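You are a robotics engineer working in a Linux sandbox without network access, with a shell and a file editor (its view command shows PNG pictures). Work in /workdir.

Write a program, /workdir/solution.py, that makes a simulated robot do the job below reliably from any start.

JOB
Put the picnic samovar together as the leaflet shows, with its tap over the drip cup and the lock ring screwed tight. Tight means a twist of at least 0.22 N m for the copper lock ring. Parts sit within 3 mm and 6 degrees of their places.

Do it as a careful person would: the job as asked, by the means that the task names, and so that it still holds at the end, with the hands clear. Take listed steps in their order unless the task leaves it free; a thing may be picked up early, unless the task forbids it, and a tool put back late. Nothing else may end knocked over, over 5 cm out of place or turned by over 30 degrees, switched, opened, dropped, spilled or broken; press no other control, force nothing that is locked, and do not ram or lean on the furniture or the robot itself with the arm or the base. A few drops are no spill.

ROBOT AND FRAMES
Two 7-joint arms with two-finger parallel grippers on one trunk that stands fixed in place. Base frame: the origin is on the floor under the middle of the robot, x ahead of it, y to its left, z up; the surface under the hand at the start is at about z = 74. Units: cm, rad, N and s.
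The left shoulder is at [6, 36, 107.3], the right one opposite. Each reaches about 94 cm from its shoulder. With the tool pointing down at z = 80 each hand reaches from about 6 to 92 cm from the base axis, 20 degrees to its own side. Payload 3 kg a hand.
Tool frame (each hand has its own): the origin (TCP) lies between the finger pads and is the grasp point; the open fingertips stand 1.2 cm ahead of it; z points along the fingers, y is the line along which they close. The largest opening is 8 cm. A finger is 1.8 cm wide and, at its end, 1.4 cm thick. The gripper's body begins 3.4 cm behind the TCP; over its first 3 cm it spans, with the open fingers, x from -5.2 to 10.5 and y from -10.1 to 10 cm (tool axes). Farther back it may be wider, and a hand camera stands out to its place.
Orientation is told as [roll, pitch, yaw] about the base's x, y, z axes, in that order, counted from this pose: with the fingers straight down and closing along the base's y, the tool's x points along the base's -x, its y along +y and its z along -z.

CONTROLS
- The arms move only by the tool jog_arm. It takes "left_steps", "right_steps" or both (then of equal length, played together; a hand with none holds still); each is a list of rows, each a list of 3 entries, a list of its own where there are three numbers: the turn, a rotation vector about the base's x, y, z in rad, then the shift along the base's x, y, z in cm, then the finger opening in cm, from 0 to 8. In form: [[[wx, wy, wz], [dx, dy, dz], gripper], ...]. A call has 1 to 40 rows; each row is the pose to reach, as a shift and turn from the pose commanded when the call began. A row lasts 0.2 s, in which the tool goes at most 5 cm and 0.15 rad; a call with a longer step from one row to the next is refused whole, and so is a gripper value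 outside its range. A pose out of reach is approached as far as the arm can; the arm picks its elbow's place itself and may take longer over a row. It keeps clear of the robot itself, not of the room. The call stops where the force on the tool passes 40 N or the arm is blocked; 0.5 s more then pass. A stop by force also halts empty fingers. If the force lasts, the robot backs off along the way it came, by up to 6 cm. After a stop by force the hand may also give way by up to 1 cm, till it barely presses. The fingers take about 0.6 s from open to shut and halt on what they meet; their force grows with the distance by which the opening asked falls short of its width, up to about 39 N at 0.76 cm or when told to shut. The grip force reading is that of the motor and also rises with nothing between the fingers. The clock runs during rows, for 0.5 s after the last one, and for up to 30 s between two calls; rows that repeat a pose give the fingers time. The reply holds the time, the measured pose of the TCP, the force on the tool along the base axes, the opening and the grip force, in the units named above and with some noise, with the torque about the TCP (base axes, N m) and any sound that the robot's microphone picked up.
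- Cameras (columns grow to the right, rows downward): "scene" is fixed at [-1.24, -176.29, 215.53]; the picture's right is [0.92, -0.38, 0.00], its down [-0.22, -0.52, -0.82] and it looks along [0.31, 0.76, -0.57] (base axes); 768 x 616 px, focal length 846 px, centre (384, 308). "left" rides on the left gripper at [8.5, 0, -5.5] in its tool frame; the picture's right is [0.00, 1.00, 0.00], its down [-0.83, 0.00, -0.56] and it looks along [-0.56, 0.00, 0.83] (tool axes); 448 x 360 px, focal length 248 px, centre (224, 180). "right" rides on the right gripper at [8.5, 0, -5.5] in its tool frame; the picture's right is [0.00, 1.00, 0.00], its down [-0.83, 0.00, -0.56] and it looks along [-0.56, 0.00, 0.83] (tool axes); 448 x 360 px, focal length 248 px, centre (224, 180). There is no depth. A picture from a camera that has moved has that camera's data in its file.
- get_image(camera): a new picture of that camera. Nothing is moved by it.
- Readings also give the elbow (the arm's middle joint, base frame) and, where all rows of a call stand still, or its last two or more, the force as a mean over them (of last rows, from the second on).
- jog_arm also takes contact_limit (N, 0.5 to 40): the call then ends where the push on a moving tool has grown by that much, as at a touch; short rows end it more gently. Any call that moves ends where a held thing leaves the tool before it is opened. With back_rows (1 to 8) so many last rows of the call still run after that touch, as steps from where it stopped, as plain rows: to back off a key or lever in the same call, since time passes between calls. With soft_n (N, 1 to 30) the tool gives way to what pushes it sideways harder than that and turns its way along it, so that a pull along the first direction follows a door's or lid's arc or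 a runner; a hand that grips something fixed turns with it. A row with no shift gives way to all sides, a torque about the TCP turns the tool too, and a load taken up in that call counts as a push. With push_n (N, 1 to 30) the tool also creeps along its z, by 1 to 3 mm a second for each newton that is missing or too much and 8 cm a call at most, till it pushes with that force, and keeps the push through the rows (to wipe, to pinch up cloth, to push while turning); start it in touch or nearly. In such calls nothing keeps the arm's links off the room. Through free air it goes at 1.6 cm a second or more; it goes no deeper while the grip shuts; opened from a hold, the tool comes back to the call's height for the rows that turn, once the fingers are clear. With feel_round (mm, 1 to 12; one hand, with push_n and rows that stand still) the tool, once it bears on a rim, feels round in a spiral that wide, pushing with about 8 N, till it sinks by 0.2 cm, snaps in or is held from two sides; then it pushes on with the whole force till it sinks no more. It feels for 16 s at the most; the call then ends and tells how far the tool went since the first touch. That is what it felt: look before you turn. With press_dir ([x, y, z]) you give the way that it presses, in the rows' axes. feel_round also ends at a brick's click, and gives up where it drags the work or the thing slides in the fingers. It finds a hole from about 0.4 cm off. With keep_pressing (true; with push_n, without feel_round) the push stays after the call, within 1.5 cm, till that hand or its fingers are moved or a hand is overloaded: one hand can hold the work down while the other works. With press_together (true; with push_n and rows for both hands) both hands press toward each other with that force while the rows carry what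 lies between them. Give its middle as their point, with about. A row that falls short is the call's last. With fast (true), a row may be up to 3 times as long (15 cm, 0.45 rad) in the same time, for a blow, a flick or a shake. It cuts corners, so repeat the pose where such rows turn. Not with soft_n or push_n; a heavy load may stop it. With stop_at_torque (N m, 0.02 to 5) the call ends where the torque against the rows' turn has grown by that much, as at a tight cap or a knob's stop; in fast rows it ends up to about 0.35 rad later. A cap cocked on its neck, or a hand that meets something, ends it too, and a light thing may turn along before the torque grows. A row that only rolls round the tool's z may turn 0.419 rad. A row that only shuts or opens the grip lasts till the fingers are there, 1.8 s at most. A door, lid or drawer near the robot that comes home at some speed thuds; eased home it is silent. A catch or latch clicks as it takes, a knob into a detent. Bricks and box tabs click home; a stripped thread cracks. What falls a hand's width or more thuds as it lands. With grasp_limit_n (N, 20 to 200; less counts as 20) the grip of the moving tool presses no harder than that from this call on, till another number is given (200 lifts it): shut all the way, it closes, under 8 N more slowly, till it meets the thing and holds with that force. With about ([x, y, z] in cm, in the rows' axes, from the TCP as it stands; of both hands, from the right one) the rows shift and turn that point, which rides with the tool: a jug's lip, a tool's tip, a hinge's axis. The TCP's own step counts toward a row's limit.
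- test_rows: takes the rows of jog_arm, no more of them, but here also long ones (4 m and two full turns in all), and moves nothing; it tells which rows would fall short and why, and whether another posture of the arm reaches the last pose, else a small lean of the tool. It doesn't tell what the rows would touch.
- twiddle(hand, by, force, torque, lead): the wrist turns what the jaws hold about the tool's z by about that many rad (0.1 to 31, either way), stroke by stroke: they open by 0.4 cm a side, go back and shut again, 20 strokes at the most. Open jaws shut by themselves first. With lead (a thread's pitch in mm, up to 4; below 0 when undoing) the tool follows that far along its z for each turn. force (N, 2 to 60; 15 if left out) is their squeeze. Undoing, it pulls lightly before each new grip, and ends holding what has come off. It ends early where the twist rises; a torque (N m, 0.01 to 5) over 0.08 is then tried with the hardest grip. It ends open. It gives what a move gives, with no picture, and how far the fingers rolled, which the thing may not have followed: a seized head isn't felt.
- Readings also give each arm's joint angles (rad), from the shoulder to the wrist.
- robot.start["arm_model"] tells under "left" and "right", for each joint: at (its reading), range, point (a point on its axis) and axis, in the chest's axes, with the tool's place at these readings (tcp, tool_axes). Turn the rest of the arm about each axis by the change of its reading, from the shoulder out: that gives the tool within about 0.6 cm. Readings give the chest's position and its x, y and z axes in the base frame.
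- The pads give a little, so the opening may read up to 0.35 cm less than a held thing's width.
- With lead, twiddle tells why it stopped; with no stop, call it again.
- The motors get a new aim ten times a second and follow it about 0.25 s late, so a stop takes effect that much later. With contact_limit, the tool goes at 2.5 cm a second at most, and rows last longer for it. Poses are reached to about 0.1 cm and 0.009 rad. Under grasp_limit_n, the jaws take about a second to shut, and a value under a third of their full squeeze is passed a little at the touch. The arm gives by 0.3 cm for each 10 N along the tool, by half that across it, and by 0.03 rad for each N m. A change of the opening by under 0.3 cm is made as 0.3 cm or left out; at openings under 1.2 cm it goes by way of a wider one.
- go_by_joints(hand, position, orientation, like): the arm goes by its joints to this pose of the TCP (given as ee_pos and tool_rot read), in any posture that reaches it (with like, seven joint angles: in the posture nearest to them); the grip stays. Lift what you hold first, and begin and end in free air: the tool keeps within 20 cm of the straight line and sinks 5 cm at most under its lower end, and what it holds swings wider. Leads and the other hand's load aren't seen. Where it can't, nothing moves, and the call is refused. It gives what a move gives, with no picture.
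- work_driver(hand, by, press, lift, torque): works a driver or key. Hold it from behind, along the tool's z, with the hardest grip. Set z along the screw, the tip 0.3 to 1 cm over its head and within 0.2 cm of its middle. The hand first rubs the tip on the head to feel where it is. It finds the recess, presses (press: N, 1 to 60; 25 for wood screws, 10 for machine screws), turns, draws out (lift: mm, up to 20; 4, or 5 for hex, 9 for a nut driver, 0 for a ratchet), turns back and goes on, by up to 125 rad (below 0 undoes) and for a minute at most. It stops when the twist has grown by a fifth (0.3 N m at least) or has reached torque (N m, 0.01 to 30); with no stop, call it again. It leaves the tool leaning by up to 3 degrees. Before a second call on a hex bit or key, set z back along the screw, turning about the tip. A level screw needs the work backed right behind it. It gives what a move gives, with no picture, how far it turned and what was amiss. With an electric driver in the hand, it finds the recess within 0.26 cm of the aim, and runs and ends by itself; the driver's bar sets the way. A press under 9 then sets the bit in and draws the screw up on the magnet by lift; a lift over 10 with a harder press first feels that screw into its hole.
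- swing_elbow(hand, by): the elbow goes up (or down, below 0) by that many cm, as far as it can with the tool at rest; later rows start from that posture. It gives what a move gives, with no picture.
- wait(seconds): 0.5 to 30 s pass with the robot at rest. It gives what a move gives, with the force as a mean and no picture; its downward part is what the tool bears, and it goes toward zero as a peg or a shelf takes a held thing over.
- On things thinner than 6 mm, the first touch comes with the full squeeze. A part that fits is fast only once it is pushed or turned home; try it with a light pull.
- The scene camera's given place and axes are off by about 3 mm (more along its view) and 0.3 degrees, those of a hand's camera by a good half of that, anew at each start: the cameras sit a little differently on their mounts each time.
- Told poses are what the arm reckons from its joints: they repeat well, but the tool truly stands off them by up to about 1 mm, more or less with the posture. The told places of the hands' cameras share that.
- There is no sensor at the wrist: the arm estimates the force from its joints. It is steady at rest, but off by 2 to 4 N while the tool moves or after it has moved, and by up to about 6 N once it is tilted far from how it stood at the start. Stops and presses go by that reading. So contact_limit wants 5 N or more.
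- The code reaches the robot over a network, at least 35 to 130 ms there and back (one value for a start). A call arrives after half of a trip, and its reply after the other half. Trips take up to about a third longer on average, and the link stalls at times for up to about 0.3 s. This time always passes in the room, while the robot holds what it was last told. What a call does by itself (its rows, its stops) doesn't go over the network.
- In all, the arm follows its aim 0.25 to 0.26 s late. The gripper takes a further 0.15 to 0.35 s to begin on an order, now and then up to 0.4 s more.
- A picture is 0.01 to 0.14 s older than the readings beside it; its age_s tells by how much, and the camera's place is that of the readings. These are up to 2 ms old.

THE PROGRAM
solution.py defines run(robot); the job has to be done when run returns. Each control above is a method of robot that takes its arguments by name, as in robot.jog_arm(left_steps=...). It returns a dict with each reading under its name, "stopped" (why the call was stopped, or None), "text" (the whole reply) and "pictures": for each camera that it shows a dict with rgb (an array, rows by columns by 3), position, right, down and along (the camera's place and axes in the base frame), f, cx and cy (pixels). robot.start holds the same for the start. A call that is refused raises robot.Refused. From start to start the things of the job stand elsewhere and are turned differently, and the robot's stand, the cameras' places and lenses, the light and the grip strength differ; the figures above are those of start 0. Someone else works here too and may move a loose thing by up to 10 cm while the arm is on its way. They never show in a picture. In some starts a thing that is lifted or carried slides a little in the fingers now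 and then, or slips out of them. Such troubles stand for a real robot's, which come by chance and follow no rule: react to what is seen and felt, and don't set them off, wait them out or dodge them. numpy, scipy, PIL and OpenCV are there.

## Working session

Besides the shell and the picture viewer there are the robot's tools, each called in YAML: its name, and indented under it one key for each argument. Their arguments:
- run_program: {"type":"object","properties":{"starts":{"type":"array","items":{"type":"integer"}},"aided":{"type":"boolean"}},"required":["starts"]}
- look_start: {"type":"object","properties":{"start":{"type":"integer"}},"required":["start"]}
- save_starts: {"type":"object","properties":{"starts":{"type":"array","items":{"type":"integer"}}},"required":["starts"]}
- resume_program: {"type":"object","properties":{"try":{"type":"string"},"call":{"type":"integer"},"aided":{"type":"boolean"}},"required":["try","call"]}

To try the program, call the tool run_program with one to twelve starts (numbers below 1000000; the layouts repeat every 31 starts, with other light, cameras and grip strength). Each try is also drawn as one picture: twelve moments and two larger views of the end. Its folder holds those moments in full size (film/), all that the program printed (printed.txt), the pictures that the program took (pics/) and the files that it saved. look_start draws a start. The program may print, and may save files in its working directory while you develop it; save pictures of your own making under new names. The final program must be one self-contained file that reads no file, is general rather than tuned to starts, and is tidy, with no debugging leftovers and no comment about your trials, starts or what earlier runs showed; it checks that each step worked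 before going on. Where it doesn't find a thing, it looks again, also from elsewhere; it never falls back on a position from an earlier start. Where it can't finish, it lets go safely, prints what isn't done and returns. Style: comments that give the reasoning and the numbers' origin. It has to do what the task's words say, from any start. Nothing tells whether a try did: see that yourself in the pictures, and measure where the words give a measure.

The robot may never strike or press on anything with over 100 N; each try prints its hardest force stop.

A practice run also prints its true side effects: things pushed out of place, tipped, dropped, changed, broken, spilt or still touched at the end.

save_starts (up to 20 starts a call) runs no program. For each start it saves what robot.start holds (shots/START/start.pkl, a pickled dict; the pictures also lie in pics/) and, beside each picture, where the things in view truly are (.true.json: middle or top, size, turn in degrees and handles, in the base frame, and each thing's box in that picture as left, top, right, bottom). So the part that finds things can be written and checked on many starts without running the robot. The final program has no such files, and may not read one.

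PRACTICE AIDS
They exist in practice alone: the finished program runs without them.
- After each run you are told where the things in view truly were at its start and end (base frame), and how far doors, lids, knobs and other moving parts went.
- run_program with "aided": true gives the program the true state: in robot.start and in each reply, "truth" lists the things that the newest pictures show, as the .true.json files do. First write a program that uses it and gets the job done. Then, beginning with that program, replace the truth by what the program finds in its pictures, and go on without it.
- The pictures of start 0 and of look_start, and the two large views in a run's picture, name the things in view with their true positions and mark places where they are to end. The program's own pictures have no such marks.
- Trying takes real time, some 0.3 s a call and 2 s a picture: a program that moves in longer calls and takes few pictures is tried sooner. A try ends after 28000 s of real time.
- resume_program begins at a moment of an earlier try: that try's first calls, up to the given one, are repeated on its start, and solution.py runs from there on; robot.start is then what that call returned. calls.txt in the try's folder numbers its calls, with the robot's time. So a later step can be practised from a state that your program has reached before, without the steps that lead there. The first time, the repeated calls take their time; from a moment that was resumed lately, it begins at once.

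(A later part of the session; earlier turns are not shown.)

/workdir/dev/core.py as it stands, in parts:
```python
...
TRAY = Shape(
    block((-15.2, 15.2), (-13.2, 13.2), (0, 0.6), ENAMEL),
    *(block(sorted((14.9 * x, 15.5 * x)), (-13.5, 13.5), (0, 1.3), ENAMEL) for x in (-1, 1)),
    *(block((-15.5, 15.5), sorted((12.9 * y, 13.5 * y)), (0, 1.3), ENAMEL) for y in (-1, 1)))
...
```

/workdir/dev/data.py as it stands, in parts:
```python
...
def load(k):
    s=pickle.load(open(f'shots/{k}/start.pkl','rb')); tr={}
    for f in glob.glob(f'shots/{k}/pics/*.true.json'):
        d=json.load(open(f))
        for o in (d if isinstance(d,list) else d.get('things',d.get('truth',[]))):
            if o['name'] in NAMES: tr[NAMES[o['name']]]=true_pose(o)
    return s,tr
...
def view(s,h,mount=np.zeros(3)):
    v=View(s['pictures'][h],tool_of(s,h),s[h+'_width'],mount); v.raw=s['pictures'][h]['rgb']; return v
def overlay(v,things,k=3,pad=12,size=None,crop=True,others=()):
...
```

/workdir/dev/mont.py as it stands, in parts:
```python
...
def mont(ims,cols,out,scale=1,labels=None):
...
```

```bash
cd /workdir && cat src/c_parts.py src/d_sight.py
```

```text
# ---------------------------------------------------------------- the parts
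# Sizes were measured in close pictures. Each part's origin is on its axis, at its underside;
# x points away from the tap, and y to the side of the pot's spout.

BRASS, COPPER, IRON, CHINA, WOOD, ENAMEL = range(6)

SHAPES = {
    "foot": Shape(
        Solid(mirrored([(6.06, 3.88), (5.76, 4.85), (5.24, 5.7), (4.42, 6.19), (3.44, 6.48), (-4.0, 6.46),
                        (-12.49, 4.48), (-13.41, 4.03), (-14.19, 3.13), (-14.47, 2.03)]), (0, 0.35), colour=BRASS),
        spun([(2.27, 0.35), (2.49, 0.35), (2.49, 0.75), (2.27, 0.75)], BRASS, x=-11.0),
        block((-4.05, -2.45), (-3.95, 3.95), (0.35, 2.3), BRASS),
        block((2.45, 4.05), (-3.95, 3.95), (0.35, 2.3), BRASS),
        block((-4.1, 4.1), (-4.0, 4.0), (2.3, 2.73), BRASS),
        spun([(0, 2.73), (3.39, 2.73), (3.39, 2.97), (2.34, 3.62), (3.1, 4.6), (3.2, 6.0), (2.74, 6.0), (2.76, 4.6),
              (0, 4.6)], BRASS)),
    "cup": Shape(
        spun([(0, 0), (1.95, 0), (2.03, 0.74), (2.77, 1.26), (2.85, 2.6), (2.58, 2.6), (2.51, 1.31), (1.79, 0.59),
              (0, 0.59)], BRASS)),
    "drawer": Shape(
        block((-2.12, -1.9), (0, 6.55), (0, 1.73), IRON), block((1.9, 2.12), (0, 6.55), (0, 1.73), IRON),
        block((-2.12, 2.12), (6.33, 6.55), (0, 1.73), IRON), block((-2.12, 2.12), (0, 6.55), (0, 0.25), IRON),
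        block((-2.67, 2.67), (-0.26, 0), (0.03, 1.95), BRASS), block((-0.58, 0.58), (-2.78, -0.26), (0.14, 1.9), WOOD)),
    "grate": Shape(
        spun([(0, 0), (2.6, 0), (2.6, 0.5), (0.56, 0.5), (0.56, 2.65), (0.42, 2.8), (0, 2.8)], IRON)),
    "tank": Shape(
        spun([(0, 0), (2.58, 0), (2.62, 0.7), (4.73, 2.56), (5.31, 3.56), (5.43, 7.05), (5.61, 9.63), (5.05, 11.2),
              (4.61, 11.2), (4.61, 4.0), (1.9, 3.0), (1.9, 15.8), (1.55, 15.8), (1.55, 3.0), (0, 3.0)], BRASS),
        spun([(0, 2.2), (0.98, 2.2), (0.98, 4.6), (0.65, 4.6), (0.58, 2.6), (0, 2.6)], BRASS, x=-8.51),
        *tube([(-5.0, 0, 3.39), (-7.6, 0, 3.39)], 0.5, BRASS),
        *tube([(-9.4, 0, 3.39), (-10.5, 0, 3.39), (-11.0, 0, 2.9), (-11.0, 0, 1.55)], 0.36, BRASS),
        *(rod for y in (-1, 1) for rod in tube([(-2.37, 7.8 * y, 9.62), (2.37, 7.8 * y, 9.62)], 0.63, WOOD)),
        *(rod for y in (-1, 1) for x in (-2.0, 2.0)
          for rod in tube([(x, 5.2 * y, 7.9), (x, 6.9 * y, 8.1), (x, 7.7 * y, 9.3)], 0.25, BRASS))),
    "key": Shape(
        spun([(0, 0), (0.5, 0), (0.5, 2.0), (0.74, 2.07), (0.41, 2.61), (0, 2.61)], BRASS),
        slab([(0.51, 2.57), (1.26, 3.58), (1.11, 4.57), (0, 5.18), (-1.11, 4.57), (-1.26, 3.58), (-0.51, 2.57)],
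             (-0.24, 0.24), BRASS)),
    "lid": Shape(
        spun([(1.95, 0), (4.5, 0), (4.5, 0.5), (5.2, 0.5), (5.2, 0.77), (2.5, 1.48), (2.5, 2.6), (1.95, 2.6)], BRASS)),
    "ring": Shape(
        spun([(1.94, 0), (2.77, 0), (2.77, 1.2), (1.94, 1.2)], COPPER)),
    "crown": Shape(
        spun([(2.0, 0), (2.33, 0), (2.29, 1.74), (2.88, 2.21), (2.9, 3.1), (2.43, 3.1), (2.2, 2.2), (1.73, 2.2),
              (1.75, 1.37), (2.0, 1.37)], BRASS)),
    "pot": Shape(
        spun([(0, 0), (2.08, 0), (2.13, 1.02), (3.37, 1.93), (3.69, 3.01), (3.47, 3.99), (2.22, 5.1), (2.2, 5.87),
              (1.82, 5.87), (1.82, 2.0), (0, 2.0)], CHINA),
        *tube([(0, 3.5, 2.63), (0, 4.95, 3.1), (0, 5.5, 4.7), (0, 6.25, 5.55)], 0.41, CHINA),
        *tube([(0, -3.1, 4.43), (0, -4.8, 4.82), (0, -5.68, 4.17), (0, -5.35, 2.75), (0, -3.5, 2.1)], 0.34, CHINA)),
    "cover": Shape(
        spun([(0, 0), (1.66, 0), (1.7, 0.6), (2.2, 0.6), (2.25, 0.89), (0.55, 1.5), (0, 1.5)], CHINA),
        spun([(0, 1.5), (0.5, 1.5), (0.67, 1.75), (0.68, 2.68), (0.4, 3.0), (0, 3.0)], BRASS)),
}
TRAY = Shape(
    block((-15.2, 15.2), (-13.2, 13.2), (0, 0.6), ENAMEL),
    *(block(sorted((14.9 * x, 15.5 * x)), (-13.5, 13.5), (0, 1.3), ENAMEL) for x in (-1, 1)),
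    *(block((-15.5, 15.5), sorted((12.9 * y, 13.5 * y)), (0, 1.3), ENAMEL) for y in (-1, 1)))

# The hand in the tool's frame, from the task's figures and from the other hand's pictures.
FINGER = Shape(slab([(0, 1.2), (1.4, 1.2), (1.4, -0.35), (2.6, -2.1), (2.6, -3.4), (1.3, -3.4), (1.6, -2.1),
                     (0.75, -0.6), (0, -0.6)], (-0.9, 0.9)))
PALM = Shape(
    block((-2.1, 2.1), (-10.3, 10.3), (-11.0, -3.4)), block((-5.2, -2.1), (-1.4, 1.4), (-8.0, -4.5)),
    block((7.9, 10.6), (-1.3, 1.3), (-8.1, -5.1)), block((2.1, 7.9), (-1.0, 1.0), (-10.0, -7.0)),
    spun([(0, -27.0), (6.0, -27.0), (4.4, -10.5), (0, -10.5)], None))


def fingers(tool, opening):
    """Both fingers, as (shape, pose)."""
    return [(FINGER, tool @ upright(0, 0, 0, half) @ frame((0, opening / 2, 0))) for half in (0, np.pi)]


# ---------------------------------------------------------------- sight

TABLE_X, TABLE_Y = (48, 98), (-66, 66)  # as far as the hands can fetch a thing from


class View:
    """A picture of a hand's camera, made ready for matching outlines in it."""
    CONTRAST = 8.0  # grey levels a pixel at which an edge counts half; grain stays under 3

    def __init__(self, picture, tool, opening, mount=np.zeros(3)):
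        axes = Rotation.from_matrix(np.c_[picture["right"], picture["down"], picture["along"]]).as_matrix()
        self.pose = frame(picture["position"] + tool[:3, :3] @ mount, axes)
        self.eye, self.tool, self.f = self.pose[:3, 3], tool, picture["f"]
        self.centre = np.array([picture["cx"], picture["cy"]]) - 0.5  # pixel indices name a pixel's middle
        self.fingers, self.opening = fingers(tool, opening), opening
        self.rgb = cv2.GaussianBlur(np.asarray(picture["rgb"], np.float32), (0, 0), 0.7)
        self.size = np.array(self.rgb.shape[1::-1])
        self.gx, self.gy = (cv2.Sobel(self.rgb, cv2.CV_32F, *order) / 8 for order in ((1, 0), (0, 1)))
        self.fields = {}

    def project(self, points):
        """Pixels of the points, and whether they lie in the picture."""
        local = (points - self.eye) @ self.pose[:3, :3]
        pixels = local[..., :2] / np.maximum(local[..., 2:], 1e-3) * self.f + self.centre
        return pixels, (local[..., 2] > 3) & (pixels > 3).all(-1) & (pixels < self.size - 4).all(-1)

    def across(self, points, ways):
        """For edge points: their normals in the picture, how far they move along these for a cm
        along each base axis, and how little their edge is foreshortened."""
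        local, ways = (points - self.eye) @ self.pose[:3, :3], ways @ self.pose[:3, :3]
        ray = local[:, :2] / local[:, 2:]
        along = ways[:, :2] - ray * ways[:, 2:]
        normals = unit(along)[:, ::-1] * [1, -1]
        slopes = self.f * np.c_[normals, -(normals * ray).sum(1)] / local[:, 2:]
        return normals, slopes @ self.pose[:3, :3].T, np.minimum(np.linalg.norm(along, axis=1), 1)

    def sample(self, image, pixels):
        index = np.clip(np.rint(pixels), 0, self.size - 1).astype(int)
        return image[index[..., 1], index[..., 0]]

    def field(self, blur):
        """The picture's edges as complex numbers of twice their normal's angle, spread by blur pixels.

        An outline that lies on its edges scores 1 in it, and clutter cancels out."""
        if 0 not in self.fields:
            gx, gy = self.gx, self.gy
            twice = (gx * gx - gy * gy).sum(2) + 2j * (gx * gy).sum(2)
            strength, angle = np.abs(twice), np.angle(twice) / 2
            u, v = np.meshgrid(*(np.arange(n, dtype=np.float32) for n in self.size))
            beside = [cv2.remap(strength, u + side * np.cos(angle), v + side * np.sin(angle), cv2.INTER_LINEAR)
                      for side in (-1, 1)]
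            self.fields[0] = (strength >= np.maximum(*beside)) * twice / (strength + self.CONTRAST ** 2)
        if blur not in self.fields:
            wide = 2.5 * blur * gaussian_filter(self.fields[0], blur)  # 2.5 = sqrt(2 pi) restores a line's height
            self.fields[blur] = wide / np.maximum(np.abs(wide), 1)
        return self.fields[blur]

    def nearest_edges(self, pixels, normals, reach):
        """How many pixels along each normal the likeliest edge lies, and how clear it is (0 to 1)."""
        steps = np.arange(-reach - 0.5, reach + 0.75, 0.5)
        line = np.float32(pixels[:, None] + steps[:, None] * normals[:, None])
        gx, gy = (cv2.remap(g, line[..., 0], line[..., 1], cv2.INTER_CUBIC) for g in (self.gx, self.gy))
        nx, ny = normals[:, None, :1], normals[:, None, 1:]
        over, along = np.linalg.norm(gx * nx + gy * ny, axis=2), np.linalg.norm(gy * nx - gx * ny, axis=2)
        middle = over[:, 1:-1]
        peak = (middle >= over[:, :-2]) & (middle > over[:, 2:]) & (middle > 2 * along[:, 1:-1])
        merit = peak * np.sqrt(middle) * np.exp(-(steps[1:-1] / reach) ** 2)
        best = merit.argmax(1) + 1
        before, top, after = (over[np.arange(len(best)), best + k] for k in (-1, 0, 1))
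        offsets = steps[best] + 0.25 * (before - after) / np.minimum(before - 2 * top + after, -1e-6)
        found = merit.max(1) > 0
        return np.where(found, offsets, 0), found * top ** 2 / (top ** 2 + self.CONTRAST ** 2)

    def unhidden(self, points, others):
        """Which points are in the picture and behind neither a finger nor one of the other things."""
        seen = self.project(points)[1]
        for shape, pose in [*self.fingers, *others]:
            if seen.any():
                back = inverse(pose)
                seen[seen] = ~shape.hides(carry(back, points[seen]), carry(back, self.eye))
        return seen

    def colours(self):
        """For each material, how much each pixel looks like it (0 to 1)."""
        # The fingers are grey, so they show the light's and the camera's colour cast.
        spots = [(0.9, side * (self.opening / 2 + 1.1 + 0.7 * max(0, -0.4 - z)), z)
                 for side in (-1, 1) for z in np.linspace(-1.5, 1, 12)]
        grey = np.median(np.log(self.sample(self.rgb, self.project(carry(self.tool, spots))[0]) + 8), 0)
        r, g, b = np.moveaxis(np.log(self.rgb + 8) - grey + grey.mean(), 2, 0)
        light = np.maximum(np.maximum(r, g), b) - np.percentile(g, 75)

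        def rise(value, low, high):
            return np.clip((value - low) / (high - low), 0, 1)

        dark = rise(light, -1.2, -1.6)
        warm, red = rise(r - b, 0.45, 0.75), rise(r - g, 0.38, 0.55)
        return np.stack([
            np.maximum(warm * (1 - 0.6 * red), 0.5 * dark), warm * red,
            dark * rise(np.abs(r - b), 0.6, 0.3), np.maximum(rise(b - g, 0.15, 0.4), 0.3 * dark),
            rise(r - b, 0.3, 0.5) * rise(r - g, 0.1, 0.25), rise(b - r, -0.1, 0.03) * (1 - dark)])


Sighting = collections.namedtuple("Sighting", "pose support share")
SCATTER = np.random.default_rng(0).normal(size=(2500, 6)) * np.linspace(0, 1.6, 2500)[:, None] ** 0.5


def doubled(normals):
    return (normals[:, 0] - 1j * normals[:, 1]) ** 2


def outline_in(view, shape, pose, others):
    """The edge points that the view should show, their directions, and the share that is in sight."""
    points, ways, _ = shape.edges(carry(inverse(pose), view.eye))
    seen = view.unhidden(carry(pose, points), others)
    return points[seen], ways[seen], seen.mean()


def fit(views, shape, expected, spread, others=(), about=None):
    """The pose near the expected one in which the shape's edges lie on the pictures' edges.

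    spread: how far it may be off (1 sigma) along and round the axes of the frame `about`, which is
    the base's at the shape's middle if left out. support: the part of the outline that met an edge.
    """
    about = frame(carry(expected, shape.middle)) if about is None else about
    spread, back = np.asarray(spread, float), inverse(about) @ expected

    def moved(change):
        return about @ frame(change[:3], turn(change[3:])) @ back

    def outlines(pose):
        found = [(view, *outline_in(view, shape, pose, others)) for view in views]
        return [entry for entry in found if len(entry[1]) >= 10]

    def settle(change, seen, reaches):
        for reach in reaches:
            pose = moved(change)
            normal, right, met, whole = np.diag(spread ** -2), -change / spread ** 2, 0, 0
            for view, points, ways, _ in seen:
                at = carry(pose, points)
                normals, slopes, length = view.across(at, ways @ pose[:3, :3].T)
                offsets, clear = view.nearest_edges(view.project(at)[0], normals, reach)
                weights = length * clear / (1 + (offsets / (0.3 * reach)) ** 2)
                jacobian = np.c_[slopes @ about[:3, :3],
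                                 np.cross(at - carry(about, change[:3]), slopes) @ about[:3, :3]]
                normal, right = normal + (jacobian.T * weights) @ jacobian, right + jacobian.T @ (weights * offsets)
                # Edges are found to about 0.6 pixels, and the shapes are true to about 0.03 cm.
                near = np.abs(offsets) < 0.6 + 0.03 * np.linalg.norm(slopes, axis=1)
                met, whole = met + (length * near * np.minimum(2 * clear, 1)).sum(), whole + length.sum()
            change = change + np.linalg.solve(normal, right)
        return met / whole, change

    seen = outlines(expected)
    if not seen:
        return Sighting(expected, 0.0, 0.0)
    # Rims show two or three edges side by side, so scattered poses are rated first, to start on the right one.
    changes, rating = SCATTER * spread, -0.004 * (SCATTER ** 2).sum(1)
    turns = turn(changes[:, 3:]).transpose(0, 2, 1)
    for view, points, ways, _ in seen:
        some = thinned(len(points), 200)
        normals = view.across(carry(expected, points[some]), ways[some] @ expected[:3, :3].T)[0]
        pixels = view.project(carry(about, carry(back, points[some]) @ turns + changes[:, None, :3]))[0]
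        rating = rating + (view.sample(view.field(2), pixels) * doubled(normals)).real.mean(1) / len(seen)
    _, change = max((settle(changes[k], seen, (3, 2)) for k in np.argsort(-rating)[:4]), key=lambda pair: pair[0])
    seen = outlines(moved(change)) or seen
    support, change = settle(change, seen, (3, 2, 2, 2))
    return Sighting(moved(change), support, max(entry[3] for entry in seen))


def tint(view, shape, axes, places, free):
    """How well the colours suit the shape at each of the places; free masks what is known to be other things."""
    points, _, materials = shape.skin()
    some = thinned(len(points), 48)
    pixels, inside = view.project(places[:, None] + points[some] @ axes.T)
    u, v = np.moveaxis(np.clip(np.rint(pixels), 0, view.size - 1).astype(int), -1, 0)
    return np.where(inside & free[v, u], view.colours[materials[some], v, u], 0.2).mean(1)


def free_pixels(view, others):
    free = np.ones(view.size[::-1], np.uint8)
    for shape, pose in [*view.fingers, *others]:
        for solid in shape.solids * (shape is not TRAY):
            pixels, inside = view.project(carry(pose, solid.skin(1.0)[0]))
            if inside.any():
                cv2.fillConvexPoly(free, cv2.convexHull(np.int32(np.clip(pixels, -2000, 2000))), 0)
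    return free > 0


def search(view, shape, rests, level, others):
    """Looks for the shape all over the table; gives (merit, pose) for the likeliest places, best first.

    rests: poses in which it may lie on a plane at z = 0. level: the height of the ground at places.
    Colour picks out places cheaply, the outline rates them, and a fit settles the best of them.
    """
    step, free = max(0.4, 0.07 * shape.radius), free_pixels(view, others)
    grid = np.stack(np.meshgrid(np.arange(*TABLE_X, step), np.arange(*TABLE_Y, step), [0.0]), -1).reshape(-1, 3)
    grid[:, 2] = level(grid)
    grid = grid[view.project(grid)[1] & (np.linalg.norm(grid - view.eye, axis=1) < 60)]
    wanted = view.colours[np.unique(shape.skin()[2])].max(0) * free
    near = cv2.dilate(np.uint8(cv2.blur(np.float32(wanted), (3, 3)) > 0.4), np.ones((15, 15), np.uint8))
    rated = []
    for rest in rests:
        places = grid + rest[:3, 3] - carry(rest, shape.middle) * [1, 1, 0]
        places = places[view.sample(near, view.project(places + rest[:3, :3] @ shape.middle)[0]) > 0]
        rated.append((rest[:3, :3], places, tint(view, shape, rest[:3, :3], places, free)))
    tints = np.concatenate([colour for _, _, colour in rated])
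    least = max(0.3, np.sort(tints)[-5000:][0]) if len(tints) else 1
    poses = []
    for axes, places, colour in rated:
        places, colour = places[colour >= least], colour[colour >= least]
        sides = shape.side_of((view.eye - places) @ axes)
        for side in np.unique(sides, axis=0):
            group = (sides == side).all(1)
            points, ways = (column @ axes.T for column in shape.outline_from(tuple(side)))
            normals, slopes, _ = view.across(points + places[group].mean(0), ways)
            blur = int(np.clip(round(0.6 * step * np.linalg.norm(slopes, axis=1).mean()), 1, 6))
            pixels, inside = view.project(places[group, None] + points)
            edges = ((view.sample(view.field(blur), pixels) * doubled(normals)).real * inside).mean(1)
            poses += zip(edges * colour[group], places[group], itertools.repeat(axes))
    found, tried = [], []
    for _, place, axes in sorted(poses, key=lambda entry: -entry[0])[:400]:
        pose = frame(place, axes)
        if len(tried) < 5 and not any(apart(shape, pose, other) < 3 * step for other in tried):
            tried.append(pose)
            round_z = 1e-4 if shape.round and axes[2, 2] ** 2 > 0.99 else step / shape.radius
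            seen = fit([view], shape, pose, [step, step, 0.1, 1e-4, 1e-4, round_z], others)
            colour = tint(view, shape, seen.pose[:3, :3], seen.pose[None, :3, 3], free)[0]
            found.append((seen.support * min(1, 0.4 + colour) * min(1, 0.4 + seen.share), seen.pose))
    return sorted(found, key=lambda entry: -entry[0])


def apart(shape, one, two):
    """How far apart two poses put the shape: its middle's way plus its rim's."""
    angle = np.linalg.norm(one[:3, 2] - two[:3, 2] if shape.round else turn_vector(one[:3, :3] @ two[:3, :3].T))
    return np.linalg.norm(carry(one, shape.middle) - carry(two, shape.middle)) + angle * shape.radius


def headings(shape, rest=np.eye(4), span=2 * np.pi):
    """The resting pose at headings so close that the shape's rim moves by about a step of the search."""
    if shape.round and rest[2, 2] ** 2 > 0.99:
        return [rest]
    count = int(span / max(0.4 / shape.radius, 0.09))
    return [upright(0, 0, 0, span * k / count) @ rest for k in range(count)]
```

```bash
cd /workdir && cat dev/data.py dev/exp_lib.py dev/build.sh dev/sh.py dev/mont.py; ls runs* tries* 2>/dev/null | head -30
```

```text
import sys; sys.path.append('dev')
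import pickle,numpy as np,cv2,json,glob,time
from core import *
from mont import mont
np.set_printoptions(suppress=True,precision=2,linewidth=200)
STARTS=list(range(20))+list(range(31,51))
NAMES={'samovar foot':'foot','ash drawer':'drawer','samovar tank':'tank','iron grate':'grate','samovar ring lid':'lid','tap key':'key','brass drip cup':'cup','samovar crown':'crown','blue china cover':'cover','blue china pot':'pot','copper lock ring':'ring','samovar tank tray':'trayL','china teapot tray':'trayR'}
OFF={'foot':(4.18,0),'drawer':(0,-1.87),'tank':(2.87,0),'pot':(0,-0.2)}
def true_pose(o):
    n=NAMES[o['name']]; T=upright(o['centre'][0],o['centre'][1],o['foot_top_z'][0],np.radians(o['yaw']+90)); return T@frame((*OFF.get(n,(0,0)),0))
def load(k):
    s=pickle.load(open(f'shots/{k}/start.pkl','rb')); tr={}
    for f in glob.glob(f'shots/{k}/pics/*.true.json'):
        d=json.load(open(f))
        for o in (d if isinstance(d,list) else d.get('things',d.get('truth',[]))):
            if o['name'] in NAMES: tr[NAMES[o['name']]]=true_pose(o)
    return s,tr
def tool_of(s,h): return frame(s[h+'_ee_pos'],Rotation.from_euler('xyz',s[h+'_tool_rot']).as_matrix()@TOOL_DOWN)
def view(s,h,mount=np.zeros(3)):
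    v=View(s['pictures'][h],tool_of(s,h),s[h+'_width'],mount); v.raw=s['pictures'][h]['rgb']; return v
def overlay(v,things,k=3,pad=12,size=None,crop=True,others=()):
    uv=[];fl=[]
    for sh,pose in things:
        p,w,pr=sh.edges(carry(inverse(pose),v.eye)); X=carry(pose,p); ok=v.unhidden(X,[t for t in [*things,*others] if t[1] is not pose]); uv.append(v.project(X)[0][ok]); fl.append(pr[ok])
    uv=np.concatenate(uv); fl=np.concatenate(fl)
    lo,hi=np.array([0,0]),v.size
    if crop and len(uv): lo=np.maximum(uv.min(0)-pad,0).astype(int); hi=np.minimum(uv.max(0)+pad,v.size).astype(int)
    if size: k=min(size[0]/(hi-lo)[0],size[1]/(hi-lo)[1])
    im=cv2.resize(v.raw[lo[1]:hi[1],lo[0]:hi[0]],None,fx=k,fy=k,interpolation=cv2.INTER_CUBIC); im=(255*(im/255.)**0.75).astype(np.uint8)
    for q,f in zip((uv-lo+0.5)*k-0.5,fl): cv2.circle(im,(int(round(q[0])),int(round(q[1]))),1 if k>2.5 else 0,(255,0,0) if f else (0,255,0),-1)
    return im[::-1,::-1].copy()
import pickle
np.set_printoptions(suppress=True,precision=2,linewidth=200)
def tool(at,yaw=0,pitch=0,roll=0): return frame(at,Rotation.from_euler('xyz',[roll,pitch,yaw]).as_matrix()@TOOL_DOWN)
SHOTS=[]
class Arm:
    def __init__(s,robot,side):
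        s.r,s.side=robot,side; s.take(robot.start); s.g=8.0 if s.width>7.8 else 0
    def take(s,r):
        s.last=r; h=s.side; a=r[h+'_tool_rot']; s.pose=tool(r[h+'_ee_pos'],a[2],a[1],a[0]); s.force=np.array(r[h+'_contact_force']); s.width=r[h+'_width']; return r
    def log(s,tag,r):
        h=s.side
        print(f"{tag:10s}",h[0],r['time'],r[h+'_ee_pos'],r[h+'_tool_rot'],'F',r[h+'_contact_force'],'T',r[h+'_torque'],'w',r[h+'_width'],r[h+'_gripper_force'],r['stopped'] or '',[l for l in r['text'].split('\n') if not l.startswith(('left','right','chest','time'))] or '')
    def go(s,*poses,g=None,v=4.0,w=0.13,hold=0,tag='',**kw):
        s.g=s.g if g is None else g; path=[]; a=s.pose
        for b in poses:
            d=b[:3,3]-a[:3,3]; rv=turn_vector(b[:3,:3]@a[:3,:3].T); n=max(1,int(np.ceil(max(np.linalg.norm(d)/v,np.linalg.norm(rv)/w))))
            path+=[frame(a[:3,3]+d*k/n,turn(rv*k/n)@a[:3,:3]) for k in range(1,n+1)]; a=b
        path+=[a]*hold
        for k in range(0,len(path),40):
            rows=[[turn_vector(p[:3,:3]@s.pose[:3,:3].T).tolist(),(p[:3,3]-s.pose[:3,3]).tolist(),s.g] for p in path[k:k+40]]
            r=s.take(s.r.jog_arm(**{s.side+'_steps':rows},**kw))
            if r['stopped']: break
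        s.log(tag,r); return r
    def grip(s,g,**kw): return s.go(s.pose,g=g,hold=2,tag='grip',**kw)
    def by(s,d,**kw): return s.go(shifted(s.pose,d),**kw)
    def over(s,p,z,**kw):
        a=s.pose.copy(); a[2,3]=max(z,a[2,3]); b=p.copy(); b[2,3]=max(z,p[2,3]); return s.go(a,b,p,**kw)
    def shot(s,tag='',cam=None,names=()):
        cam=cam or s.side; r=s.r.get_image(camera=cam); SHOTS.append(dict(r['pictures'][cam],tag=tag,cam=cam,truth=r.get('truth'),tool=s.pose.copy(),width=s.width)); pickle.dump(SHOTS,open('shots.pkl','wb'))
        for o in r.get('truth') or []:
            if any(n in o['name'] for n in names): print('   TRUE',o['name'],o['centre'],o['yaw'],o['tilt'],o['foot_top_z'])
#!/bin/bash
cd /workdir; cat src/*.py > dev/core.py
import pickle,sys,glob
sys.path.append('dev')
from mont import *
S=pickle.load(open(glob.glob(f'runs/{sys.argv[1]}*/shots.pkl')[0],'rb'))
idx=eval(sys.argv[2]); cols=int(sys.argv[3]); sc=float(sys.argv[4])
mont([S[i]['rgb'][::-1,::-1].copy() if S[i]['cam']!='scene' else S[i]['rgb'] for i in idx],cols,sys.argv[5] if len(sys.argv)>5 else 'dev/a.png',sc,[f"{i} {S[i]['tag']}" for i in idx])
print(len(S))
import sys,glob
from PIL import Image,ImageDraw
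def mont(ims,cols,out,scale=1,labels=None):
    ims=[m if isinstance(m,Image.Image) else Image.fromarray(m) for m in ims]
    w=int(max(m.width for m in ims)*scale); h=int(max(m.height for m in ims)*scale)
    M=Image.new('RGB',(w*cols,h*((len(ims)+cols-1)//cols)))
    for i,m in enumerate(ims):
        m=m.resize((int(m.width*scale),int(m.height*scale)),Image.LANCZOS)
        if labels: ImageDraw.Draw(m).text((3,3),str(labels[i]),fill=(255,0,0))
        M.paste(m,(w*(i%cols),h*(i//cols)))
    M.save(out)
if __name__=='__main__':
    out,cols,scale=sys.argv[1],int(sys.argv[2]),float(sys.argv[3])
    mont([Image.open(f).convert('RGB') for f in sys.argv[4:]],cols,out,scale,[f.split('/')[-1] for f in sys.argv[4:]])
runs:
002_start8
003_start0
004_start0
005_start0
006_start0
007_start0
008_start0
009_start0
010_start0
011_start0
```

View /workdir/start0/pics/000_scene.png

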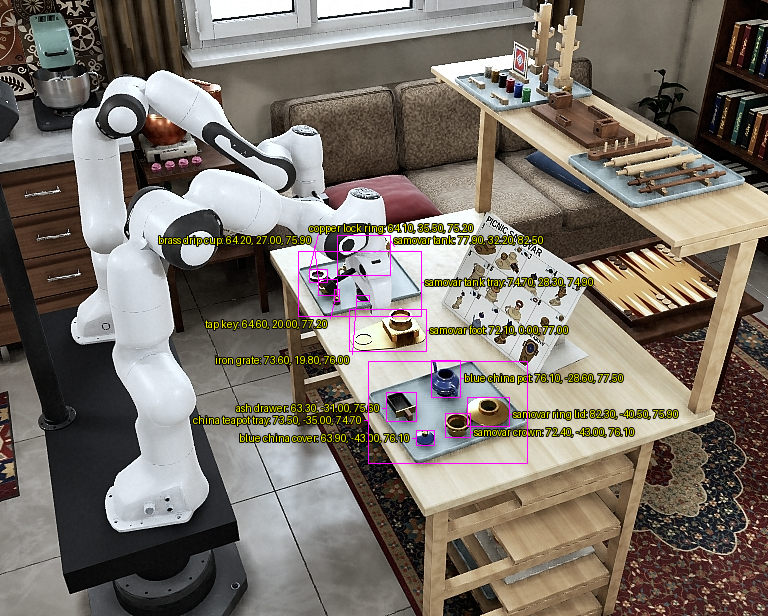

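```bash
cd /workdir && cat dev/t.py; cat solution.py | tail -80; python3 - <<'E'
import json,glob
for k in (0,1,2,3,6,7):
    for f in sorted(glob.glob(f'shots/{k}/pics/*scene*.true.json')):
        d=json.load(open(f))
        for o in (d if isinstance(d,list) else d.get('things',d.get('truth',[]))):
            if 'tray' in o['name'] or k==0: print(k,o)
E
```

```text
from data import *
s,tr=load(50); v=view(s,'left'); 
t=time.time()
r=search(v,TRAY,headings(TRAY,span=np.pi),lambda g:74+0*g[:,0],[]); print(time.time()-t,[(round(m,2),p[:3,3],np.degrees(heading_of(p))) for m,p in r],tr['trayL'][:3,3])
known=[(TRAY,r[0][1])]
for n in ['tank','ring','cup','crown','grate','key']:
    t=time.time(); r=search(v,SHAPES[n],headings(SHAPES[n]),lambda g:74.6+0*g[:,0],known); print(n,round(time.time()-t,1),[(round(m,2),p[:3,3],round(np.degrees(heading_of(p)))) for m,p in r[:3]],tr[n][:3,3])
    if n!='crown': known.append((SHAPES[n],r[0][1]))
cv2.imwrite('dev/a.png',overlay(v,known,k=4)[...,::-1])
        spun([(0, 0), (2.6, 0), (2.6, 0.8), (4.8, 2.6), (5.35, 3.8), (5.6, 7.0), (5.6, 9.4), (5.1, 11.0), (4.7, 11.0),
              (4.7, 4.0), (1.85, 3.0), (1.85, 15.8), (1.55, 15.8), (1.55, 3.0), (0, 3.0)], BRASS),
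        spun([(0, 2.2), (0.95, 2.2), (0.95, 4.6), (0.68, 4.6), (0.58, 2.6), (0, 2.6)], BRASS, x=-8.6),
        *tube([(-5.0, 0, 3.4), (-7.7, 0, 3.4)], 0.55, BRASS),
        *tube([(-9.5, 0, 3.4), (-10.5, 0, 3.4), (-11.0, 0, 2.9), (-11.0, 0, 1.5)], 0.37, BRASS),
        *(rod for y in (-1, 1) for rod in tube([(-2.4, 7.85 * y, 9.7), (2.4, 7.85 * y, 9.7)], 0.65, WOOD)),
        *(rod for y in (-1, 1) for x in (-2.1, 2.1)
          for rod in tube([(x, 5.2 * y, 7.9), (x, 6.9 * y, 8.1), (x, 7.7 * y, 9.3)], 0.25, BRASS))),
    "key": Shape(
        spun([(0, 0), (0.5, 0), (0.5, 2.0), (0.75, 2.0), (0.5, 2.6), (0, 2.6)], BRASS),
        slab([(0.45, 2.5), (1.3, 3.6), (1.1, 4.6), (0, 5.2), (-1.1, 4.6), (-1.3, 3.6), (-0.45, 2.5)], (-0.25, 0.25), BRASS)),
    "lid": Shape(
        spun([(1.95, 0), (4.6, 0), (4.6, 0.4), (5.2, 0.4), (5.2, 0.6), (2.5, 1.45), (2.5, 2.6), (1.95, 2.6)], BRASS)),
    "ring": Shape(
        spun([(1.95, 0), (2.77, 0), (2.77, 1.2), (1.95, 1.2)], COPPER)),
    "crown": Shape(
        spun([(1.95, 0), (2.35, 0), (2.35, 1.6), (2.85, 2.2), (2.9, 3.1), (2.4, 3.1), (2.15, 2.1), (1.7, 2.1),
              (1.7, 1.6), (1.95, 1.6)], BRASS)),
    "pot": Shape(
        spun([(0, 0), (2.05, 0), (2.05, 0.8), (3.3, 1.7), (3.7, 2.8), (3.35, 4.0), (2.2, 5.2), (2.2, 5.9), (1.8, 5.9),
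              (1.8, 2.0), (0, 2.0)], CHINA),
        *tube([(0, 3.5, 2.8), (0, 4.8, 3.2), (0, 5.4, 4.7), (0, 6.2, 5.5)], 0.45, CHINA),
        *tube([(0, -3.1, 4.5), (0, -4.8, 4.85), (0, -5.6, 4.2), (0, -5.3, 2.9), (0, -3.6, 2.3)], 0.36, CHINA)),
    "cover": Shape(
        spun([(0, 0), (1.7, 0), (1.7, 0.6), (2.25, 0.6), (2.25, 0.85), (0.45, 1.5), (0, 1.5)], CHINA),
        spun([(0, 1.5), (0.45, 1.5), (0.66, 1.9), (0.66, 2.65), (0.35, 3.0), (0, 3.0)], BRASS)),
}
KEY_STAND = Shape(spun([(0.6, 0), (1.2, 0), (1.2, 1.2), (0.6, 1.2)], WOOD))


import pickle
np.set_printoptions(suppress=True,precision=2,linewidth=200)
def tool(at,yaw=0,pitch=0,roll=0): return frame(at,Rotation.from_euler('xyz',[roll,pitch,yaw]).as_matrix()@TOOL_DOWN)
SHOTS=[]
class Arm:
    def __init__(s,robot,side):
        s.r,s.side=robot,side; s.take(robot.start); s.g=8.0 if s.width>7.8 else 0
    def take(s,r):
        s.last=r; h=s.side; a=r[h+'_tool_rot']; s.pose=tool(r[h+'_ee_pos'],a[2],a[1],a[0]); s.force=np.array(r[h+'_contact_force']); s.width=r[h+'_width']; return r
    def log(s,tag,r):
        h=s.side
        print(f"{tag:10s}",h[0],r['time'],r[h+'_ee_pos'],r[h+'_tool_rot'],'F',r[h+'_contact_force'],'T',r[h+'_torque'],'w',r[h+'_width'],r[h+'_gripper_force'],r['stopped'] or '',[l for l in r['text'].split('\n') if not l.startswith(('left','right','chest','time'))] or '')
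    def go(s,*poses,g=None,v=4.0,w=0.13,hold=0,tag='',**kw):
        s.g=s.g if g is None else g; path=[]; a=s.pose
        for b in poses:
            d=b[:3,3]-a[:3,3]; rv=turn_vector(b[:3,:3]@a[:3,:3].T); n=max(1,int(np.ceil(max(np.linalg.norm(d)/v,np.linalg.norm(rv)/w))))
            path+=[frame(a[:3,3]+d*k/n,turn(rv*k/n)@a[:3,:3]) for k in range(1,n+1)]; a=b
        path+=[a]*hold
        for k in range(0,len(path),40):
            rows=[[turn_vector(p[:3,:3]@s.pose[:3,:3].T).tolist(),(p[:3,3]-s.pose[:3,3]).tolist(),s.g] for p in path[k:k+40]]
            r=s.take(s.r.jog_arm(**{s.side+'_steps':rows},**kw))
            if r['stopped']: break
        s.log(tag,r); return r
    def grip(s,g,**kw): return s.go(s.pose,g=g,hold=2,tag='grip',**kw)
    def by(s,d,**kw): return s.go(shifted(s.pose,d),**kw)
    def over(s,p,z,**kw):
        a=s.pose.copy(); a[2,3]=max(z,a[2,3]); b=p.copy(); b[2,3]=max(z,p[2,3]); return s.go(a,b,p,**kw)
    def shot(s,tag='',cam=None,names=()):
        cam=cam or s.side; r=s.r.get_image(camera=cam); SHOTS.append(dict(r['pictures'][cam],tag=tag,cam=cam,truth=r.get('truth'),tool=s.pose.copy(),width=s.width)); pickle.dump(SHOTS,open('shots.pkl','wb'))
        for o in r.get('truth') or []:
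            if any(n in o['name'] for n in names): print('   TRUE',o['name'],o['centre'],o['yaw'],o['tilt'],o['foot_top_z'])
def run(robot):
    L,R=Arm(robot,'left'),Arm(robot,'right'); L.g=L.width
    N=['lock','samovar tank','foot']
    L.by([0,0,4]); L.go(tool([70,12,100],-2.0),tool([50,40,103],-1.0))
    R.grip(7.5); R.go(R.pose@frame((0,0,-5))); R.shot('let go',names=N); R.go(tool([66,-30,100],0.7,-0.3),tool([66,-35,100]))
    def put(A,name,at,yaw,h,wopen,dst,yaw2,safe,pitch=0,names=(),hover=1.5,over=0.8,release=True):
        A.over(tool([at[0],at[1],74.6+h+4],yaw,pitch),safe,g=wopen,tag='hover'); A.shot(name+' hover')
        A.go(tool([at[0],at[1],74.6+h],yaw,pitch),v=1.5,hold=1,tag='at '+name); A.go(tool([at[0],at[1],74.6+h],yaw,pitch),hold=1,tag='at '+name); A.grip(0); A.shot(name+' held')
        A.by([0,0,3],v=1,hold=3,tag='lift'); A.shot(name+' lifted',names=names)
        p=tool(dst+[0,0,h+hover],yaw2,pitch); A.over(p,p[2,3],v=3,hold=1,tag='over'); A.go(p,hold=2,tag='fix'); A.shot(name+' over',names=names)
        A.go(shifted(p,[0,0,-hover-over]),v=0.25,contact_limit=6,tag='down'); print('   bottom at',A.pose[2,3]-h-79.15); A.shot(name+' down',names=names)
        if release:
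            A.grip(wopen); A.by([0,0,3],v=2); A.shot(name+' placed',names=names+N)
    ax=np.array([76.42,-0.3,79.15])
    put(R,'crown',[72.5,-42.95],0,2.6,7.5,ax+[0,0,14.3],0,100,pitch=-0.15,names=['crown'],hover=2.5)
    put(R,'pot',[76.17,-28.68],0.7,6.4,6,ax+[0,0,16.2],0.7-0.1,100,pitch=-0.2,names=['pot'],hover=2.5)
    put(R,'cover',[64.0,-42.95],0,2.9,3.5,ax+[0,0,21.5],0,100,pitch=-0.2,names=['cover'],hover=2)
    R.go(tool([66,-18,107],0.5,-0.2)); R.shot('end',names=['a','e'])
    R.go(tool([62,-14,100],0.7,-0.5)); R.shot('end')
0 {'name': 'samovar foot', 'centre': [72.1, 0.0, 77.0], 'size': [13.0, 20.5, 6.0], 'yaw': -93.0, 'tilt': 0, 'foot_top_z': [74.0, 80.0], 'box': [349, 309, 426, 351]}
0 {'name': 'ash drawer', 'centre': [63.3, -31.0, 75.6], 'size': [9.5, 5.4, 2.0], 'yaw': -87.0, 'tilt': 0, 'foot_top_z': [74.6, 76.6], 'box': [386, 392, 416, 421]}
0 {'name': 'samovar tank', 'centre': [77.9, 32.2, 82.5], 'size': [16.9, 17.0, 15.8], 'yaw': -91.0, 'tilt': 0, 'foot_top_z': [74.6, 90.4], 'box': [337, 235, 390, 275]}
0 {'name': 'iron grate', 'centre': [73.6, 19.8, 76.0], 'size': [5.2, 5.2, 2.8], 'yaw': -91.0, 'tilt': 0, 'foot_top_z': [74.6, 77.4], 'box': [356, 295, 369, 301]}
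0 {'name': 'samovar ring lid', 'centre': [82.3, -40.5, 75.9], 'size': [10.4, 10.4, 2.6], 'yaw': -87.0, 'tilt': 0, 'foot_top_z': [74.6, 77.2], 'box': [467, 397, 509, 426]}
0 {'name': 'tap key', 'centre': [64.6, 20.0, 77.2], 'size': [2.6, 1.5, 5.2], 'yaw': -91.0, 'tilt': 0, 'foot_top_z': [74.6, 79.8], 'box': [334, 289, 339, 301]}
0 {'name': 'brass drip cup', 'centre': [64.2, 27.0, 75.9], 'size': [5.7, 5.7, 2.6], 'yaw': -91.0, 'tilt': 0, 'foot_top_z': [74.6, 77.2], 'box': [318, 279, 337, 295]}
0 {'name': 'samovar crown', 'centre': [72.4, -43.0, 76.1], 'size': [5.8, 5.8, 3.1], 'yaw': -87.0, 'tilt': 0, 'foot_top_z': [74.6, 77.7], 'box': [445, 413, 470, 437]}
0 {'name': 'blue china cover', 'centre': [63.9, -43.0, 76.1], 'size': [4.5, 4.5, 3.0], 'yaw': -87.0, 'tilt': 0, 'foot_top_z': [74.6, 77.6], 'box': [416, 430, 434, 445]}
0 {'name': 'blue china pot', 'centre': [76.1, -28.6, 77.5], 'size': [12.7, 7.4, 5.9], 'yaw': -87.0, 'tilt': 0, 'foot_top_z': [74.6, 80.5], 'box': [431, 360, 460, 397]}
0 {'name': 'copper lock ring', 'centre': [64.1, 35.5, 75.2], 'size': [5.6, 5.6, 1.2], 'yaw': -91.0, 'tilt': 0, 'foot_top_z': [74.6, 75.8], 'box': [309, 269, 327, 282]}
0 {'name': 'samovar tank tray', 'centre': [74.7, 28.3, 74.9], 'size': [27.0, 31.0, 1.8], 'yaw': -91.0, 'tilt': 0, 'foot_top_z': [74.0, 75.8], 'box': [298, 251, 421, 316]}
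0 {'name': 'china teapot tray', 'centre': [73.5, -35.0, 74.7], 'size': [27.0, 31.0, 1.4], 'yaw': -87.0, 'tilt': 0, 'foot_top_z': [74.0, 75.4], 'box': [368, 361, 527, 463]}
1 {'name': 'samovar tank tray', 'centre': [73.2, 19.4, 74.9], 'size': [27.0, 31.0, 1.8], 'yaw': -89.0, 'tilt': 0, 'foot_top_z': [74.0, 75.8], 'box': [170, 385, 420, 594]}
1 {'name': 'china teapot tray', 'centre': [74.8, -41.3, 74.7], 'size': [27.0, 31.0, 1.4], 'yaw': -82.0, 'tilt': 0, 'foot_top_z': [74.0, 75.4], 'box': [292, 169, 433, 257]}
2 {'name': 'samovar tank tray', 'centre': [75.3, 27.6, 74.9], 'size': [27.0, 31.0, 1.8], 'yaw': -82.0, 'tilt': 0, 'foot_top_z': [74.0, 75.8], 'box': [262, 184, 417, 297]}
2 {'name': 'china teapot tray', 'centre': [75.9, -33.7, 74.7], 'size': [27.0, 31.0, 1.4], 'yaw': -86.0, 'tilt': 0, 'foot_top_z': [74.0, 75.4], 'box': [351, 361, 615, 598]}
3 {'name': 'china teapot tray', 'centre': [74.5, -33.6, 74.7], 'size': [27.0, 31.0, 1.4], 'yaw': -91.0, 'tilt': 0, 'foot_top_z': [74.0, 75.4], 'box': [362, 364, 638, 574]}
3 {'name': 'samovar tank tray', 'centre': [73.4, 27.6, 74.9], 'size': [27.0, 31.0, 1.8], 'yaw': -88.0, 'tilt': 0, 'foot_top_z': [74.0, 75.8], 'box': [156, 226, 366, 341]}
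6 {'name': 'samovar tank tray', 'centre': [78.6, 24.0, 74.9], 'size': [27.0, 31.0, 1.8], 'yaw': -88.0, 'tilt': 0, 'foot_top_z': [74.0, 75.8], 'box': [282, 242, 441, 321]}
6 {'name': 'china teapot tray', 'centre': [79.1, -39.9, 74.7], 'size': [27.0, 31.0, 1.4], 'yaw': -95.0, 'tilt': 0, 'foot_top_z': [74.0, 75.4], 'box': [393, 380, 602, 515]}
7 {'name': 'china teapot tray', 'centre': [77.5, -30.8, 74.7], 'size': [27.0, 31.0, 1.4], 'yaw': -89.0, 'tilt': 0, 'foot_top_z': [74.0, 75.4], 'box': [442, 330, 689, 553]}
7 {'name': 'samovar tank tray', 'centre': [78.3, 32.3, 74.9], 'size': [27.0, 31.0, 1.8], 'yaw': -95.0, 'tilt': 0, 'foot_top_z': [74.0, 75.8], 'box': [199, 175, 406, 311]}
```

```bash
cd /workdir && sh dev/build.sh && cat > dev/t.py <<'E'
from data import *
ims=[]
for k,h,n in [(0,'left','trayL'),(0,'right','trayR'),(50,'left','trayL'),(3,'right','trayR')]:
    s,tr=load(k); v=view(s,h)
    ims.append(overlay(v,[(TRAY,tr[n])],size=(800,640)))
mont(ims,2,'dev/a.png')
E
python3 dev/t.py
```

```text
(no output)
```

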